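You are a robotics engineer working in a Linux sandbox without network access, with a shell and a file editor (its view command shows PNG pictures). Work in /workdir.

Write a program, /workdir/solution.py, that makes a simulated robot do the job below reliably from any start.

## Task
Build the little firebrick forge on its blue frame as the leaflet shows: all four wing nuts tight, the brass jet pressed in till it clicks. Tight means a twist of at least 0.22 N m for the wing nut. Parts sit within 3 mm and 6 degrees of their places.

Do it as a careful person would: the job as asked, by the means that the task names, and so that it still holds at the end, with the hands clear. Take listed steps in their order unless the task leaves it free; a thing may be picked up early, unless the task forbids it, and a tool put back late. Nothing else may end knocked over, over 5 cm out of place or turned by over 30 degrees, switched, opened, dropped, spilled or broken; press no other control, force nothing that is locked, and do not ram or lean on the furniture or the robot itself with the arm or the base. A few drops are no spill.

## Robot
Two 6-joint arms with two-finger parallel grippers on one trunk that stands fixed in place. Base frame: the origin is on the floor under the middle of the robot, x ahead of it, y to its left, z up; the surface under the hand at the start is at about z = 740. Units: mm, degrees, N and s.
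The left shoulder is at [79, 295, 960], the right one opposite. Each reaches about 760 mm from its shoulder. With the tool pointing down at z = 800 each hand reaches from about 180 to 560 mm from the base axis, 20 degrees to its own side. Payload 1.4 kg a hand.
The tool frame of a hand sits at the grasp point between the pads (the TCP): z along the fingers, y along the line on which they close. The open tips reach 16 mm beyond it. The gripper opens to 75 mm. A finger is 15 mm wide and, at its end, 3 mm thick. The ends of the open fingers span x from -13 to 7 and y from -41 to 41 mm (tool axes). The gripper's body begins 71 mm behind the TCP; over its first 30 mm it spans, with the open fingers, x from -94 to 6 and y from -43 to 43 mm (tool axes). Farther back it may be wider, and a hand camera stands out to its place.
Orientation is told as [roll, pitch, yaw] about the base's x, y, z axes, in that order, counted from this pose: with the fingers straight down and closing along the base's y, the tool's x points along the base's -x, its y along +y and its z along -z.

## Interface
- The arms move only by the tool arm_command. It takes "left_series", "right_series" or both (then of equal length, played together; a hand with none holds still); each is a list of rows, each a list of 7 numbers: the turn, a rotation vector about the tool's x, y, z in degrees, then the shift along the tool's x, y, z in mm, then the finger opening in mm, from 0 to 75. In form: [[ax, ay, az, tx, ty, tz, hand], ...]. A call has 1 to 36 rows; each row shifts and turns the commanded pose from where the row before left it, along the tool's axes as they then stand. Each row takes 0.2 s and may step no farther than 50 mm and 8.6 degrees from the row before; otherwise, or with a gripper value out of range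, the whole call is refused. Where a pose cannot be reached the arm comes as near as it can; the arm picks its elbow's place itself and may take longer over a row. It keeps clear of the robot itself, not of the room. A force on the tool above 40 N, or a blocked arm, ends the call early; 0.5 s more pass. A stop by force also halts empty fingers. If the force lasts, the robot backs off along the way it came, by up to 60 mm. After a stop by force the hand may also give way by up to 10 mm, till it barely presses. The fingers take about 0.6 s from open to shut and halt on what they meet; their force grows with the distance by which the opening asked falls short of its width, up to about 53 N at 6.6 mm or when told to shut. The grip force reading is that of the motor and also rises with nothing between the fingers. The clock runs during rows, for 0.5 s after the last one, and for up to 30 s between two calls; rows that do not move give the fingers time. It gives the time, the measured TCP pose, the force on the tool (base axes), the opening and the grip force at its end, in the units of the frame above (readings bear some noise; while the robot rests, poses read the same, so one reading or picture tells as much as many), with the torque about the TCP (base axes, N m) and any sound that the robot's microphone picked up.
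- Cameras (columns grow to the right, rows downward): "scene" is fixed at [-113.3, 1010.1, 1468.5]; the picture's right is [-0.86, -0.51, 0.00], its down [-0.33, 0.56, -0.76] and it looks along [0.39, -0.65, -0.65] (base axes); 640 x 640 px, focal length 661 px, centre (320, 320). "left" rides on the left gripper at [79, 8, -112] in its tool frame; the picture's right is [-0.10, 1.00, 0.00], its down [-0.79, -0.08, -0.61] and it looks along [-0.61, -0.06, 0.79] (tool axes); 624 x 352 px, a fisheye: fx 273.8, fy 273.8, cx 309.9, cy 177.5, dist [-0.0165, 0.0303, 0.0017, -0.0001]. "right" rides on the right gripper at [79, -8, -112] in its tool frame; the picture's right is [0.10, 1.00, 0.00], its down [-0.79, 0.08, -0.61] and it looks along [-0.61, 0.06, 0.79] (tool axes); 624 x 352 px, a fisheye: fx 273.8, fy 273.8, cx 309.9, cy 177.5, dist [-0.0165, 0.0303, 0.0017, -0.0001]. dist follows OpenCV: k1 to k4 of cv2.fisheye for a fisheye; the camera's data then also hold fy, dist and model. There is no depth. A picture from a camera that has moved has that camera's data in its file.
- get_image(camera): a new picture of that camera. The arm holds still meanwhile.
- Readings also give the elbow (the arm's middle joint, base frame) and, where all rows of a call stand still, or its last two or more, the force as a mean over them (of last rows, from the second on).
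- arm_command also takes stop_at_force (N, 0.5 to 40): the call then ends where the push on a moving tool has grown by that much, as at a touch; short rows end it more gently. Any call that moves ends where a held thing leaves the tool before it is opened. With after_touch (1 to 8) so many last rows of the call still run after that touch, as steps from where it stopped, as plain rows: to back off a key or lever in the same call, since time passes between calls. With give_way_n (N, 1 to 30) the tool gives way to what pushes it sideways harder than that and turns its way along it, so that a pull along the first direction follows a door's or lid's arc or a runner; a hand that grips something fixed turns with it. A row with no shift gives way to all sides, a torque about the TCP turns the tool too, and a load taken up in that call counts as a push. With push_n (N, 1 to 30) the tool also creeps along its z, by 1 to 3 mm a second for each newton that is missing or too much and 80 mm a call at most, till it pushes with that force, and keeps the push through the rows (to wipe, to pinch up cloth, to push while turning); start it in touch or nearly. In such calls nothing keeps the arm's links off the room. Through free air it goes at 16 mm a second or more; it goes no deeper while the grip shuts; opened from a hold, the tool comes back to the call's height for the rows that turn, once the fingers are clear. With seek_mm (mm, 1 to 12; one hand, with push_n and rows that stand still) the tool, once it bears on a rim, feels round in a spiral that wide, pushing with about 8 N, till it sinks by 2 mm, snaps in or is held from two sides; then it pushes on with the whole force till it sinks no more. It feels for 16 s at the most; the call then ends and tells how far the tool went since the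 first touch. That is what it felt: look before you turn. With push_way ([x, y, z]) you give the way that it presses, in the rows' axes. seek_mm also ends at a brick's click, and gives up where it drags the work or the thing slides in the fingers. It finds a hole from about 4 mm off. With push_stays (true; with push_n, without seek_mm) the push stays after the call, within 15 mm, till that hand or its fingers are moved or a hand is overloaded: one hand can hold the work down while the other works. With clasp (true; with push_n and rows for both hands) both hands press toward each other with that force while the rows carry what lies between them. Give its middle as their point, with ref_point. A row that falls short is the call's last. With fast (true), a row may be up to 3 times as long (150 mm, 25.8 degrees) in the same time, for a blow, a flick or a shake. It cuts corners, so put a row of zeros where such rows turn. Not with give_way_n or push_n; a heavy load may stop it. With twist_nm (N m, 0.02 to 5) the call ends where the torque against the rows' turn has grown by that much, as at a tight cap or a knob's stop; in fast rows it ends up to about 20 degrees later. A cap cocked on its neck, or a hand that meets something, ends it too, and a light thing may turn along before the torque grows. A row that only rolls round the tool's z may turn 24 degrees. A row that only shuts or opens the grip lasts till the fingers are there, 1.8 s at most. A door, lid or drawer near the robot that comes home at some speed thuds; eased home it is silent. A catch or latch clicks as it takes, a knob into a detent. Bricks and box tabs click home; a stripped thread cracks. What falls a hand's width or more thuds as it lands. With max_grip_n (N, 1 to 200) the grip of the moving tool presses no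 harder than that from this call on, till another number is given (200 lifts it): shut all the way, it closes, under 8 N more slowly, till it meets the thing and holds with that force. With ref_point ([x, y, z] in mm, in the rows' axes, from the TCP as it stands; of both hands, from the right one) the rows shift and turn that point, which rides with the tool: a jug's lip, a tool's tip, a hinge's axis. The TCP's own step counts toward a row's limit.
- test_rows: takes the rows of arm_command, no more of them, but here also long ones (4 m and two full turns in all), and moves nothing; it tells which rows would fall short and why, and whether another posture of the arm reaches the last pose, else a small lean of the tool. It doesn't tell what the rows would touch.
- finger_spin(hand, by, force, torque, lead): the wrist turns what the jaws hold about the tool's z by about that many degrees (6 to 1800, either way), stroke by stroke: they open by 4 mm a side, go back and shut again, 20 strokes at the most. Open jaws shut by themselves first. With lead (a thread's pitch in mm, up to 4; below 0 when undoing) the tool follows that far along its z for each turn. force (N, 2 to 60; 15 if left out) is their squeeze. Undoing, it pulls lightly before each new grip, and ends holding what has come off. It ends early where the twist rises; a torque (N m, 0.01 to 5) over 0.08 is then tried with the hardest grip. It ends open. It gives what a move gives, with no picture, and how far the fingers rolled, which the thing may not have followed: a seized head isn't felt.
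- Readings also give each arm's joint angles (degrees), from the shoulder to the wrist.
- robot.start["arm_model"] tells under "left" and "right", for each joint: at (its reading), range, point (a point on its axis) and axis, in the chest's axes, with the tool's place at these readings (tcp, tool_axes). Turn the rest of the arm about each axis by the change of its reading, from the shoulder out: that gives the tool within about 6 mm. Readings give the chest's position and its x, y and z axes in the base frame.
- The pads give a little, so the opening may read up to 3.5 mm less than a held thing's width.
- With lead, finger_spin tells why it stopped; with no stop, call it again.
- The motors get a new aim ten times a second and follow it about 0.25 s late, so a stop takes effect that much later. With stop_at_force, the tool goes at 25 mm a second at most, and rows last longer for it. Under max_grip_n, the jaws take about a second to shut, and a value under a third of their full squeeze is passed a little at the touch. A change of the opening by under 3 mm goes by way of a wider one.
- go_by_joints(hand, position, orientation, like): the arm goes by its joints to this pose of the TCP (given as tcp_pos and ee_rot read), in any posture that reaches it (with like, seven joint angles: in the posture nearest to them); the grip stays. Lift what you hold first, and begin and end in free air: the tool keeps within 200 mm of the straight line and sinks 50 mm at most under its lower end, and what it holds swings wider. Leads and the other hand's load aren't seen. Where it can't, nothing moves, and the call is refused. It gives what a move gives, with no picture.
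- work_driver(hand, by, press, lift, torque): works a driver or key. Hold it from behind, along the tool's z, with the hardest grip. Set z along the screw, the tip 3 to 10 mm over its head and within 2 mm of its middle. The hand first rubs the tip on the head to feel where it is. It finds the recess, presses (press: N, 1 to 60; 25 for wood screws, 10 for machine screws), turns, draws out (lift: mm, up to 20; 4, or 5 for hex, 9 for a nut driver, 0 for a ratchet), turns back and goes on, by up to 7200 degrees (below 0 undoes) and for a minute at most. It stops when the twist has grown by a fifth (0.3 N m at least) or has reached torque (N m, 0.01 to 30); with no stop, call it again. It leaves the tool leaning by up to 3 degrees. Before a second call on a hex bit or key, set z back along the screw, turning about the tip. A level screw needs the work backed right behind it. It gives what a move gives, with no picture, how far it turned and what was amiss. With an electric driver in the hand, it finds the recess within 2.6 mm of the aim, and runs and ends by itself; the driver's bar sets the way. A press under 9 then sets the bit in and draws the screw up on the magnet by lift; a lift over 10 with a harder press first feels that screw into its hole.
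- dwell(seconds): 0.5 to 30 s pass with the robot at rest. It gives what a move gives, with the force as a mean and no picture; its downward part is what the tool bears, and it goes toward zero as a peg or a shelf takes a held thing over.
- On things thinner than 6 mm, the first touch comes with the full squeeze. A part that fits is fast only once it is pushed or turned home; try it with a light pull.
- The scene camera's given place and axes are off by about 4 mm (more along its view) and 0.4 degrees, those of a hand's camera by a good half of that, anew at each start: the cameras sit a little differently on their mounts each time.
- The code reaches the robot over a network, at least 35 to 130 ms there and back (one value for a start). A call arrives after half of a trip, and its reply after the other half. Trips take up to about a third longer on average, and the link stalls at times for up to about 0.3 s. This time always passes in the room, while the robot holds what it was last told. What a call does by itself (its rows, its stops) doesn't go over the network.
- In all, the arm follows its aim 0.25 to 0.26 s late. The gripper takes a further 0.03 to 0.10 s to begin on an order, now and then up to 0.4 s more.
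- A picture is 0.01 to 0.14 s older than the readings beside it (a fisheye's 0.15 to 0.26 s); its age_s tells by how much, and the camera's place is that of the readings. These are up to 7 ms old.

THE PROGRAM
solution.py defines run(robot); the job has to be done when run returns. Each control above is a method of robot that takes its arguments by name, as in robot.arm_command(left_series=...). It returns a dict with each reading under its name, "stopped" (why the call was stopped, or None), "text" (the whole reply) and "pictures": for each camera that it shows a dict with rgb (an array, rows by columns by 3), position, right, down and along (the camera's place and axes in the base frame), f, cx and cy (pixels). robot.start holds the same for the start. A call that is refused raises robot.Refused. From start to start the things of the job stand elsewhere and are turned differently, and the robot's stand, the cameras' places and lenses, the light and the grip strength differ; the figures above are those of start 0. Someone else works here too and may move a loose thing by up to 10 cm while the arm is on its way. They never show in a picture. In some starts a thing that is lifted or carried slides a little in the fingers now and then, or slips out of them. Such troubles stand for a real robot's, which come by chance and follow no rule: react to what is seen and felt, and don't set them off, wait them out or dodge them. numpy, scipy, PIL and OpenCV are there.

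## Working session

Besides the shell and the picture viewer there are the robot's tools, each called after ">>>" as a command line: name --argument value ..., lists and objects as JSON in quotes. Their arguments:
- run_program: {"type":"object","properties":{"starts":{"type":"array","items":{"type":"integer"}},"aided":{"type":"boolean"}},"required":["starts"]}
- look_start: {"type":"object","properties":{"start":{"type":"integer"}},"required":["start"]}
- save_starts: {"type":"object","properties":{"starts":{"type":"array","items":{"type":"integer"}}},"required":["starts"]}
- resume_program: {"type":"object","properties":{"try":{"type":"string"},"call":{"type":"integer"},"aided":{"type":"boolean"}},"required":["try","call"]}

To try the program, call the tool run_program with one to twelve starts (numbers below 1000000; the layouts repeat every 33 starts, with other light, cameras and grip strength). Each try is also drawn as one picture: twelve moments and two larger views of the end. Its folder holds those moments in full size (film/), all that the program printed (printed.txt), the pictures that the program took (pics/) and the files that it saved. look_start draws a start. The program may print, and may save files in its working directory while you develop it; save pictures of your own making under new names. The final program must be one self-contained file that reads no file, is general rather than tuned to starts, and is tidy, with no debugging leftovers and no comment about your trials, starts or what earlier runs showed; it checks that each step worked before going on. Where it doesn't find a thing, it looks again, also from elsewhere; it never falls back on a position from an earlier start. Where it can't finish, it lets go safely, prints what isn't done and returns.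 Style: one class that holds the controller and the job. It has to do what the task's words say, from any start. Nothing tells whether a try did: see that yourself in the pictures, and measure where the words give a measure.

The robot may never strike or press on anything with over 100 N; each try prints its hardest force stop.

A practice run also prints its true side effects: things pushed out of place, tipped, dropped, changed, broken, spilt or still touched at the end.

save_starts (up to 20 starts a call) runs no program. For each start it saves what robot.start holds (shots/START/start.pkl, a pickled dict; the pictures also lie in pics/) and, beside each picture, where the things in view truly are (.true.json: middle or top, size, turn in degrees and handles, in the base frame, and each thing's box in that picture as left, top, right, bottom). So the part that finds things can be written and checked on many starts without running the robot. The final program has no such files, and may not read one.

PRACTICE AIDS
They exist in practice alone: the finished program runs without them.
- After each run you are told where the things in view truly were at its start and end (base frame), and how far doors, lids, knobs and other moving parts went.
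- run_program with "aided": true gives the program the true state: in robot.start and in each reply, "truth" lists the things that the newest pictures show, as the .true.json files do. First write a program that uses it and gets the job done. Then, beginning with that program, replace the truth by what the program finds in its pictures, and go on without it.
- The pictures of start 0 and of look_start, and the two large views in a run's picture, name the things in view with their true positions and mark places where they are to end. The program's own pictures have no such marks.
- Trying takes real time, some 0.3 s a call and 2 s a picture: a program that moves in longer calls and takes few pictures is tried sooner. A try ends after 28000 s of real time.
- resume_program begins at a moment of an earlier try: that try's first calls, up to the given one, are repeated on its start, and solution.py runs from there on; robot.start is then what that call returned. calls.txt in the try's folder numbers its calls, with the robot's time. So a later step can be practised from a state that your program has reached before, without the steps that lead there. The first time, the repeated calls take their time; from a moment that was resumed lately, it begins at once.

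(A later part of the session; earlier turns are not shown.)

>>> run_program --starts '[397,398,408,411,414,418,422,424]'

```text
start 397: the program ran to its end; ended at 1954 s after 1042 calls; force stops 0; side effects: none; picture: runs/056_start397/film.png
truly, at the start (base frame, mm): forge frame middle [479.0, -22.0, 822.0], turned -94.0 degrees; flat firebrick middle [403.0, 137.0, 756.0], turned -8.0 degrees; flat firebrick middle [668.0, 4.0, 756.0], turned 91.0 degrees; flat firebrick middle [336.0, 240.0, 756.0], turned 19.0 degrees; flat firebrick middle [597.0, 160.0, 756.0], turned 10.0 degrees; flat firebrick middle [404.0, 400.0, 756.0], turned -131.0 degrees; bored firebrick middle [568.0, 315.0, 756.0], turned 108.0 degrees; long firebrick middle [559.0, -202.0, 768.0], turned -100.0 degrees; clamp bar middle [282.0, -65.0, 745.0], turned -102.0 degrees; long firebrick middle [547.0, -287.0, 768.0], turned -94.0 degrees; clamp bar middle [348.0, -30.0, 745.0], turned -89.0 degrees; short firebrick middle [753.0, -292.0, 768.0], turned -130.0 degrees; burner nozzle middle [317.0, -501.0, 763.0], turned 127.0 degrees; burner pipe middle [420.0, -361.0, 796.0], turned -89.0 degrees; air bell middle [504.0, -435.0, 765.0], turned 52.0 degrees; wing nut middle [331.0, -209.0, 749.0], turned 54.0 degrees
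truly, at the end (base frame, mm): forge frame middle [421.0, -13.0, 822.0], turned -91.0 degrees; flat firebrick middle [476.0, -13.0, 776.0], turned -91.0 degrees; flat firebrick middle [365.0, -11.0, 865.0], turned 88.0 degrees; flat firebrick middle [421.0, -12.0, 776.0], turned -91.0 degrees; flat firebrick middle [477.0, -13.0, 865.0], turned -90.0 degrees; flat firebrick middle [366.0, -13.0, 776.0], turned 89.0 degrees; bored firebrick middle [421.0, -13.0, 865.0], turned 89.0 degrees; long firebrick middle [422.0, -69.0, 820.0], turned -91.0 degrees; clamp bar middle [366.0, -13.0, 886.0], turned -91.0 degrees; long firebrick middle [423.0, 44.0, 820.0], turned -91.0 degrees; clamp bar middle [475.0, -13.0, 886.0], turned -91.0 degrees; burner nozzle middle [421.0, -13.0, 880.0], turned -152.0 degrees; burner pipe middle [421.0, -13.0, 925.0], turned -40.0 degrees; air bell middle [421.0, -14.0, 975.0], turned 101.0 degrees; wing nut middle [477.0, 68.0, 899.0], turned -27.0 degrees; wing nut middle [365.0, -94.0, 899.0], turned 45.0 degrees
part 4, long: the long is not where it was
The forge is built: the bricks are seen 0.6, 1.6, 0.8, 0.4, 1.0, 1.7, 1.2, 0.2, 1.1 mm off their places, the nuts took 0.54, 0.63, 0.52, 0.54 N m, and the jet is home.

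start 398: the program ran to its end; ended at 2207 s after 1226 calls; force stops 0; side effects: none; picture: runs/056_start398/film.png
truly, at the start (base frame, mm): forge frame middle [476.0, 150.0, 822.0], turned -94.0 degrees; flat firebrick middle [275.0, 367.0, 756.0], turned -4.0 degrees; flat firebrick middle [456.0, 337.0, 756.0], turned 23.0 degrees; flat firebrick middle [276.0, 471.0, 756.0], turned -8.0 degrees; flat firebrick middle [479.0, 455.0, 756.0], turned 1.0 degrees; flat firebrick middle [284.0, 622.0, 756.0], turned -102.0 degrees; bored firebrick middle [501.0, 633.0, 756.0], turned 22.0 degrees; long firebrick middle [445.0, -24.0, 768.0], turned -97.0 degrees; clamp bar middle [230.0, 148.0, 745.0], turned 77.0 degrees; long firebrick middle [599.0, -113.0, 768.0], turned -105.0 degrees; clamp bar middle [320.0, 187.0, 745.0], turned -101.0 degrees; short firebrick middle [340.0, -253.0, 768.0], turned 40.0 degrees; burner nozzle middle [280.0, -62.0, 763.0], turned 123.0 degrees; burner pipe middle [424.0, -168.0, 796.0], turned -87.0 degrees; air bell middle [434.0, -258.0, 765.0], turned 85.0 degrees; wing nut middle [353.0, -104.0, 749.0], turned -94.0 degrees
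truly, at the end (base frame, mm): forge frame middle [422.0, 34.0, 822.0], turned -89.0 degrees; flat firebrick middle [366.0, 33.0, 865.0], turned -90.0 degrees; flat firebrick middle [477.0, 35.0, 776.0], turned -89.0 degrees; flat firebrick middle [366.0, 32.0, 776.0], turned -90.0 degrees; flat firebrick middle [478.0, 35.0, 865.0], turned -90.0 degrees; flat firebrick middle [421.0, 34.0, 776.0], turned 90.0 degrees; bored firebrick middle [422.0, 35.0, 865.0], turned -90.0 degrees; long firebrick middle [421.0, 89.0, 820.0], turned -89.0 degrees; clamp bar middle [366.0, 32.0, 886.0], turned 91.0 degrees; long firebrick middle [424.0, -22.0, 820.0], turned -89.0 degrees; clamp bar middle [477.0, 36.0, 886.0], turned -88.0 degrees; burner nozzle middle [421.0, 35.0, 880.0], turned 151.0 degrees; burner pipe middle [421.0, 35.0, 925.0], turned -62.0 degrees; air bell middle [422.0, 35.0, 975.0], turned 132.0 degrees; wing nut middle [365.0, 114.0, 899.0], turned -162.0 degrees; wing nut middle [368.0, -49.0, 899.0], turned -80.0 degrees
part 5, long: the long is not in the hand
part 11, bar: the bar is not in the hand
part 11, bar: the bar does not go into its place
The forge is built: the bricks are seen 0.4, 0.7, 0.6, 0.4, 1.0, 1.8, 1.1, 0.9, 0.8 mm off their places, the nuts took 0.56, 0.62, 0.50, 0.51 N m, and the jet is home.

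start 408: the program ran to its end; ended at 1898 s after 1105 calls; force stops 0; side effects: none; picture: runs/056_start408/film.png
truly, at the start (base frame, mm): forge frame middle [447.0, 22.0, 822.0], turned -98.0 degrees; flat firebrick middle [514.0, 363.0, 756.0], turned 177.0 degrees; flat firebrick middle [448.0, 183.0, 756.0], turned 3.0 degrees; flat firebrick middle [316.0, 230.0, 756.0], turned -99.0 degrees; flat firebrick middle [503.0, 283.0, 756.0], turned 0.0 degrees; flat firebrick middle [338.0, 441.0, 756.0], turned 85.0 degrees; bored firebrick middle [498.0, 477.0, 756.0], turned -21.0 degrees; long firebrick middle [441.0, -129.0, 768.0], turned -94.0 degrees; clamp bar middle [230.0, 59.0, 745.0], turned -98.0 degrees; long firebrick middle [652.0, -152.0, 768.0], turned -21.0 degrees; clamp bar middle [296.0, -20.0, 745.0], turned -93.0 degrees; short firebrick middle [323.0, -358.0, 768.0], turned -95.0 degrees; burner nozzle middle [318.0, -203.0, 763.0], turned 98.0 degrees; burner pipe middle [390.0, -275.0, 796.0], turned -88.0 degrees; air bell middle [432.0, -385.0, 765.0], turned -41.0 degrees; wing nut middle [264.0, -329.0, 749.0], turned 2.0 degrees
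truly, at the end (base frame, mm): forge frame middle [419.0, 11.0, 822.0], turned -91.0 degrees; flat firebrick middle [419.0, 12.0, 776.0], turned 89.0 degrees; flat firebrick middle [364.0, 11.0, 776.0], turned -91.0 degrees; flat firebrick middle [475.0, 10.0, 865.0], turned -91.0 degrees; flat firebrick middle [474.0, 12.0, 776.0], turned -91.0 degrees; flat firebrick middle [363.0, 11.0, 865.0], turned -92.0 degrees; bored firebrick middle [420.0, 12.0, 865.0], turned -91.0 degrees; long firebrick middle [420.0, -44.0, 820.0], turned -91.0 degrees; clamp bar middle [474.0, 11.0, 886.0], turned -91.0 degrees; long firebrick middle [418.0, 67.0, 820.0], turned -90.0 degrees; clamp bar middle [364.0, 11.0, 886.0], turned -91.0 degrees; burner nozzle middle [418.0, 11.0, 880.0], turned 127.0 degrees; burner pipe middle [419.0, 11.0, 925.0], turned -36.0 degrees; air bell middle [419.0, 11.0, 975.0], turned 29.0 degrees; wing nut middle [363.0, -70.0, 900.0], turned 164.0 degrees; wing nut middle [473.0, -71.0, 899.0], turned 153.0 degrees
The forge is built: the bricks are seen 1.9, 1.6, 0.7, 0.7, 1.8, 0.4, 1.1, 0.4, 0.9 mm off their places, the nuts took 0.56, 0.61, 0.51, 0.52 N m, and the jet is home.

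start 411: the program ran to its end; ended at 2029 s after 1175 calls; force stops 0; side effects: none; picture: runs/056_start411/film.png
truly, at the start (base frame, mm): forge frame middle [500.0, 62.0, 822.0], turned -80.0 degrees; flat firebrick middle [362.0, 240.0, 756.0], turned -1.0 degrees; flat firebrick middle [548.0, 238.0, 756.0], turned 5.0 degrees; flat firebrick middle [354.0, 328.0, 756.0], turned 1.0 degrees; flat firebrick middle [524.0, 340.0, 756.0], turned -18.0 degrees; flat firebrick middle [344.0, 471.0, 756.0], turned 16.0 degrees; bored firebrick middle [574.0, 554.0, 756.0], turned -12.0 degrees; long firebrick middle [510.0, -98.0, 768.0], turned -90.0 degrees; clamp bar middle [288.0, 98.0, 745.0], turned -89.0 degrees; long firebrick middle [544.0, -220.0, 768.0], turned -117.0 degrees; clamp bar middle [348.0, 81.0, 745.0], turned -100.0 degrees; short firebrick middle [379.0, -358.0, 768.0], turned 102.0 degrees; burner nozzle middle [679.0, -6.0, 763.0], turned 104.0 degrees; burner pipe middle [389.0, -209.0, 796.0], turned -100.0 degrees; air bell middle [588.0, -341.0, 765.0], turned 79.0 degrees; wing nut middle [349.0, -52.0, 749.0], turned -146.0 degrees
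truly, at the end (base frame, mm): forge frame middle [403.0, 32.0, 822.0], turned -90.0 degrees; flat firebrick middle [403.0, 32.0, 776.0], turned -90.0 degrees; flat firebrick middle [348.0, 31.0, 776.0], turned -90.0 degrees; flat firebrick middle [458.0, 33.0, 776.0], turned -90.0 degrees; flat firebrick middle [348.0, 32.0, 865.0], turned -90.0 degrees; flat firebrick middle [459.0, 34.0, 865.0], turned -90.0 degrees; bored firebrick middle [403.0, 33.0, 865.0], turned -90.0 degrees; long firebrick middle [403.0, 90.0, 820.0], turned -89.0 degrees; clamp bar middle [349.0, 33.0, 886.0], turned -90.0 degrees; long firebrick middle [405.0, -23.0, 820.0], turned -90.0 degrees; clamp bar middle [458.0, 34.0, 886.0], turned -89.0 degrees; burner nozzle middle [402.0, 32.0, 880.0], turned 112.0 degrees; burner pipe middle [402.0, 32.0, 925.0], turned -70.0 degrees; air bell middle [402.0, 31.0, 975.0], turned 130.0 degrees; wing nut middle [458.0, -49.0, 899.0], turned 87.0 degrees; wing nut middle [347.0, 113.0, 899.0], turned -131.0 degrees
setting the frame up: the long is not in the hand
part 6, short: the short brick has to be set again
The forge is built: the bricks are seen 0.6, 0.7, 1.0, 0.9, 1.5, 0.9, 1.7, 0.3, 1.1 mm off their places, the nuts took 0.50, 0.54, 0.53, 0.50 N m, and the jet is home.

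start 414: the program crashed; ended at 1985 s after 1081 calls; force stops 0; side effects: none; picture: runs/056_start414/film.png
truly, at the start (base frame, mm): forge frame middle [434.0, -9.0, 822.0], turned -93.0 degrees; flat firebrick middle [279.0, 140.0, 756.0], turned -2.0 degrees; flat firebrick middle [465.0, 143.0, 756.0], turned 3.0 degrees; flat firebrick middle [310.0, 241.0, 756.0], turned -17.0 degrees; flat firebrick middle [539.0, 255.0, 756.0], turned 1.0 degrees; flat firebrick middle [343.0, 409.0, 756.0], turned 38.0 degrees; bored firebrick middle [541.0, 412.0, 756.0], turned -130.0 degrees; long firebrick middle [608.0, -40.0, 768.0], turned 160.0 degrees; clamp bar middle [244.0, -27.0, 745.0], turned -94.0 degrees; long firebrick middle [275.0, -237.0, 768.0], turned -83.0 degrees; clamp bar middle [302.0, -63.0, 745.0], turned -87.0 degrees; short firebrick middle [573.0, -189.0, 768.0], turned -150.0 degrees; burner nozzle middle [568.0, -348.0, 763.0], turned 160.0 degrees; burner pipe middle [323.0, -322.0, 796.0], turned -75.0 degrees; air bell middle [426.0, -366.0, 765.0], turned -103.0 degrees; wing nut middle [457.0, -233.0, 749.0], turned 66.0 degrees
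truly, at the end (base frame, mm): forge frame middle [418.0, -12.0, 822.0], turned -90.0 degrees; flat firebrick middle [364.0, -11.0, 865.0], turned -90.0 degrees; flat firebrick middle [363.0, -12.0, 776.0], turned -91.0 degrees; flat firebrick middle [473.0, -11.0, 776.0], turned -91.0 degrees; flat firebrick middle [418.0, -11.0, 776.0], turned -91.0 degrees; flat firebrick middle [474.0, -12.0, 865.0], turned -90.0 degrees; bored firebrick middle [419.0, -12.0, 865.0], turned 90.0 degrees; long firebrick middle [419.0, 44.0, 820.0], turned 90.0 degrees; clamp bar middle [474.0, -11.0, 886.0], turned -91.0 degrees; long firebrick middle [418.0, -67.0, 820.0], turned -91.0 degrees; clamp bar middle [363.0, -12.0, 886.0], turned -91.0 degrees; burner nozzle middle [419.0, -11.0, 880.0], turned -146.0 degrees; burner pipe middle [419.0, -11.0, 925.0], turned -26.0 degrees; air bell middle [419.0, -11.0, 975.0], turned -71.0 degrees; wing nut middle [363.0, -93.0, 899.0], turned 69.0 degrees; wing nut middle [473.0, -94.0, 899.0], turned 113.0 degrees
part 4, long: the long is not in the hand
practice cut off at None

start 418: the program crashed; ended at 2014 s after 1177 calls; force stops 0; side effects: bf nozzle is still touched; picture: runs/056_start418/film.png
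truly, at the start (base frame, mm): forge frame middle [501.0, 41.0, 822.0], turned -4.0 degrees; flat firebrick middle [347.0, 233.0, 756.0], turned -162.0 degrees; flat firebrick middle [596.0, 228.0, 756.0], turned 163.0 degrees; flat firebrick middle [340.0, 327.0, 756.0], turned 0.0 degrees; flat firebrick middle [551.0, 335.0, 756.0], turned 4.0 degrees; flat firebrick middle [321.0, 504.0, 756.0], turned 107.0 degrees; bored firebrick middle [558.0, 523.0, 756.0], turned -98.0 degrees; long firebrick middle [520.0, -95.0, 768.0], turned -91.0 degrees; clamp bar middle [288.0, 70.0, 745.0], turned -91.0 degrees; long firebrick middle [494.0, -175.0, 768.0], turned -98.0 degrees; clamp bar middle [350.0, 59.0, 745.0], turned -102.0 degrees; short firebrick middle [711.0, -138.0, 768.0], turned 68.0 degrees; burner nozzle middle [592.0, -392.0, 763.0], turned -178.0 degrees; burner pipe middle [362.0, -229.0, 796.0], turned -82.0 degrees; air bell middle [457.0, -261.0, 765.0], turned 86.0 degrees; wing nut middle [386.0, -333.0, 749.0], turned 20.0 degrees
truly, at the end (base frame, mm): forge frame middle [366.0, 42.0, 822.0], turned 1.0 degrees; flat firebrick middle [367.0, -12.0, 865.0], turned -179.0 degrees; flat firebrick middle [368.0, -14.0, 776.0], turned -180.0 degrees; flat firebrick middle [365.0, 97.0, 776.0], turned 1.0 degrees; flat firebrick middle [368.0, 41.0, 776.0], turned 0.0 degrees; flat firebrick middle [365.0, 98.0, 865.0], turned 1.0 degrees; bored firebrick middle [366.0, 43.0, 865.0], turned -179.0 degrees; long firebrick middle [422.0, 42.0, 820.0], turned 1.0 degrees; clamp bar middle [367.0, -14.0, 886.0], turned -179.0 degrees; long firebrick middle [310.0, 41.0, 820.0], turned 1.0 degrees; clamp bar middle [365.0, 97.0, 886.0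], turned -179.0 degrees; burner nozzle middle [365.0, 42.0, 880.0], turned -122.0 degrees; burner pipe middle [362.0, -229.0, 796.0], turned -82.0 degrees; air bell middle [457.0, -261.0, 765.0], turned 86.0 degrees; wing nut middle [447.0, 98.0, 899.0], turned -37.0 degrees; wing nut middle [449.0, -12.0, 900.0], turned 100.0 degrees
practice cut off at part 16, nozzle

start 422: the program ran to its end; ended at 2177 s after 1164 calls; force stops 0; side effects: none; picture: runs/056_start422/film.png
truly, at the start (base frame, mm): forge frame middle [425.0, 144.0, 822.0], turned -89.0 degrees; flat firebrick middle [293.0, 308.0, 756.0], turned -2.0 degrees; flat firebrick middle [584.0, 65.0, 756.0], turned 93.0 degrees; flat firebrick middle [287.0, 387.0, 756.0], turned 1.0 degrees; flat firebrick middle [547.0, 343.0, 756.0], turned -79.0 degrees; flat firebrick middle [299.0, 559.0, 756.0], turned 114.0 degrees; bored firebrick middle [454.0, 502.0, 756.0], turned 33.0 degrees; long firebrick middle [495.0, -61.0, 768.0], turned -91.0 degrees; clamp bar middle [229.0, 56.0, 745.0], turned -97.0 degrees; long firebrick middle [468.0, -135.0, 768.0], turned -93.0 degrees; clamp bar middle [292.0, 121.0, 745.0], turned -93.0 degrees; short firebrick middle [723.0, -89.0, 768.0], turned -169.0 degrees; burner nozzle middle [314.0, -32.0, 763.0], turned -82.0 degrees; burner pipe middle [401.0, -211.0, 796.0], turned -65.0 degrees; air bell middle [502.0, -245.0, 765.0], turned 78.0 degrees; wing nut middle [249.0, -192.0, 749.0], turned 108.0 degrees
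truly, at the end (base frame, mm): forge frame middle [404.0, 18.0, 822.0], turned -88.0 degrees; flat firebrick middle [460.0, 20.0, 776.0], turned -88.0 degrees; flat firebrick middle [348.0, 17.0, 776.0], turned 92.0 degrees; flat firebrick middle [348.0, 16.0, 865.0], turned -90.0 degrees; flat firebrick middle [459.0, 21.0, 865.0], turned -89.0 degrees; flat firebrick middle [403.0, 19.0, 776.0], turned -88.0 degrees; bored firebrick middle [404.0, 18.0, 865.0], turned -89.0 degrees; long firebrick middle [405.0, -38.0, 820.0], turned -89.0 degrees; clamp bar middle [458.0, 20.0, 886.0], turned -89.0 degrees; long firebrick middle [402.0, 73.0, 820.0], turned -88.0 degrees; clamp bar middle [349.0, 16.0, 886.0], turned -89.0 degrees; burner nozzle middle [403.0, 20.0, 880.0], turned -75.0 degrees; burner pipe middle [403.0, 20.0, 925.0], turned -34.0 degrees; air bell middle [404.0, 20.0, 975.0], turned 129.0 degrees; wing nut middle [461.0, -62.0, 899.0], turned 112.0 degrees; wing nut middle [457.0, 101.0, 899.0], turned 78.0 degrees
setting the frame up: the nut is not where it was
part 5, long: the long brick has to be set again
part 6, short: the hand does not get down to the short
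The forge is built: the bricks are seen 1.1, 1.8, 0.9, 0.8, 0.9, 1.1, 1.3, 0.7, 0.7 mm off their places, the nuts took 0.55, 0.55, 0.51, 0.54 N m, and the jet is home.

start 424: the program crashed; ended at 2198 s after 1515 calls; force stops 0; side effects: bf bar is still touched; picture: runs/056_start424/film.png
truly, at the start (base frame, mm): forge frame middle [374.0, -13.0, 822.0], turned -91.0 degrees; flat firebrick middle [257.0, 154.0, 756.0], turned -2.0 degrees; flat firebrick middle [435.0, 129.0, 756.0], turned -2.0 degrees; flat firebrick middle [235.0, 277.0, 756.0], turned -10.0 degrees; flat firebrick middle [464.0, 263.0, 756.0], turned -3.0 degrees; flat firebrick middle [244.0, 390.0, 756.0], turned -173.0 degrees; bored firebrick middle [420.0, 414.0, 756.0], turned -27.0 degrees; long firebrick middle [567.0, -138.0, 768.0], turned -51.0 degrees; clamp bar middle [254.0, -209.0, 745.0], turned 0.0 degrees; long firebrick middle [587.0, -341.0, 768.0], turned -15.0 degrees; clamp bar middle [205.0, -5.0, 745.0], turned -95.0 degrees; short firebrick middle [403.0, -262.0, 768.0], turned 98.0 degrees; burner nozzle middle [429.0, -440.0, 763.0], turned 167.0 degrees; burner pipe middle [300.0, -367.0, 796.0], turned -90.0 degrees; air bell middle [541.0, -483.0, 765.0], turned 177.0 degrees; wing nut middle [265.0, -145.0, 749.0], turned 85.0 degrees
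truly, at the end (base frame, mm): forge frame middle [398.0, -10.0, 822.0], turned -89.0 degrees; flat firebrick middle [526.0, -66.0, 756.0], turned 80.0 degrees; flat firebrick middle [398.0, -11.0, 776.0], turned -89.0 degrees; flat firebrick middle [333.0, -56.0, 865.0], turned -3.0 degrees; flat firebrick middle [454.0, -9.0, 776.0], turned -89.0 degrees; flat firebrick middle [343.0, -12.0, 776.0], turned 91.0 degrees; bored firebrick middle [573.0, -71.0, 782.0], turned 170.0 degrees; long firebrick middle [399.0, -66.0, 820.0], turned -92.0 degrees; clamp bar middle [254.0, -209.0, 745.0], turned 0.0 degrees; long firebrick middle [420.0, 47.0, 820.0], turned -86.0 degrees; clamp bar middle [452.0, -9.0, 906.0], turned -89.0 degrees; short firebrick middle [465.0, -14.0, 820.0], turned -92.0 degrees; burner nozzle middle [429.0, -440.0, 763.0], turned 167.0 degrees; burner pipe middle [300.0, -367.0, 796.0], turned -90.0 degrees; air bell middle [541.0, -483.0, 765.0], turned 177.0 degrees; wing nut middle [265.0, -145.0, 749.0], turned 85.0 degrees
part 9, flat: the arm is held up on its way
part 10, bar: the bar does not go into its place
part 10, bar: the bar does not go into its place
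part 10, bar: the bar does not go into its place
part 10, bar: the bar does not go into its place
part 10, bar: the bar does not go into its place
part 10, bar: the bar does not go into its place
part 10, bar: the bar does not go into its place
practice cut off at part 10, bar
```

```bash
cd /workdir && cp tmp/solution_056.py solution.py && python -c "import solution" && tail -7 solution.py
```

```text
def run(robot):
    builder = ForgeBuilder(robot)
    try:
        builder.work()
    finally:
        builder.finish()
```

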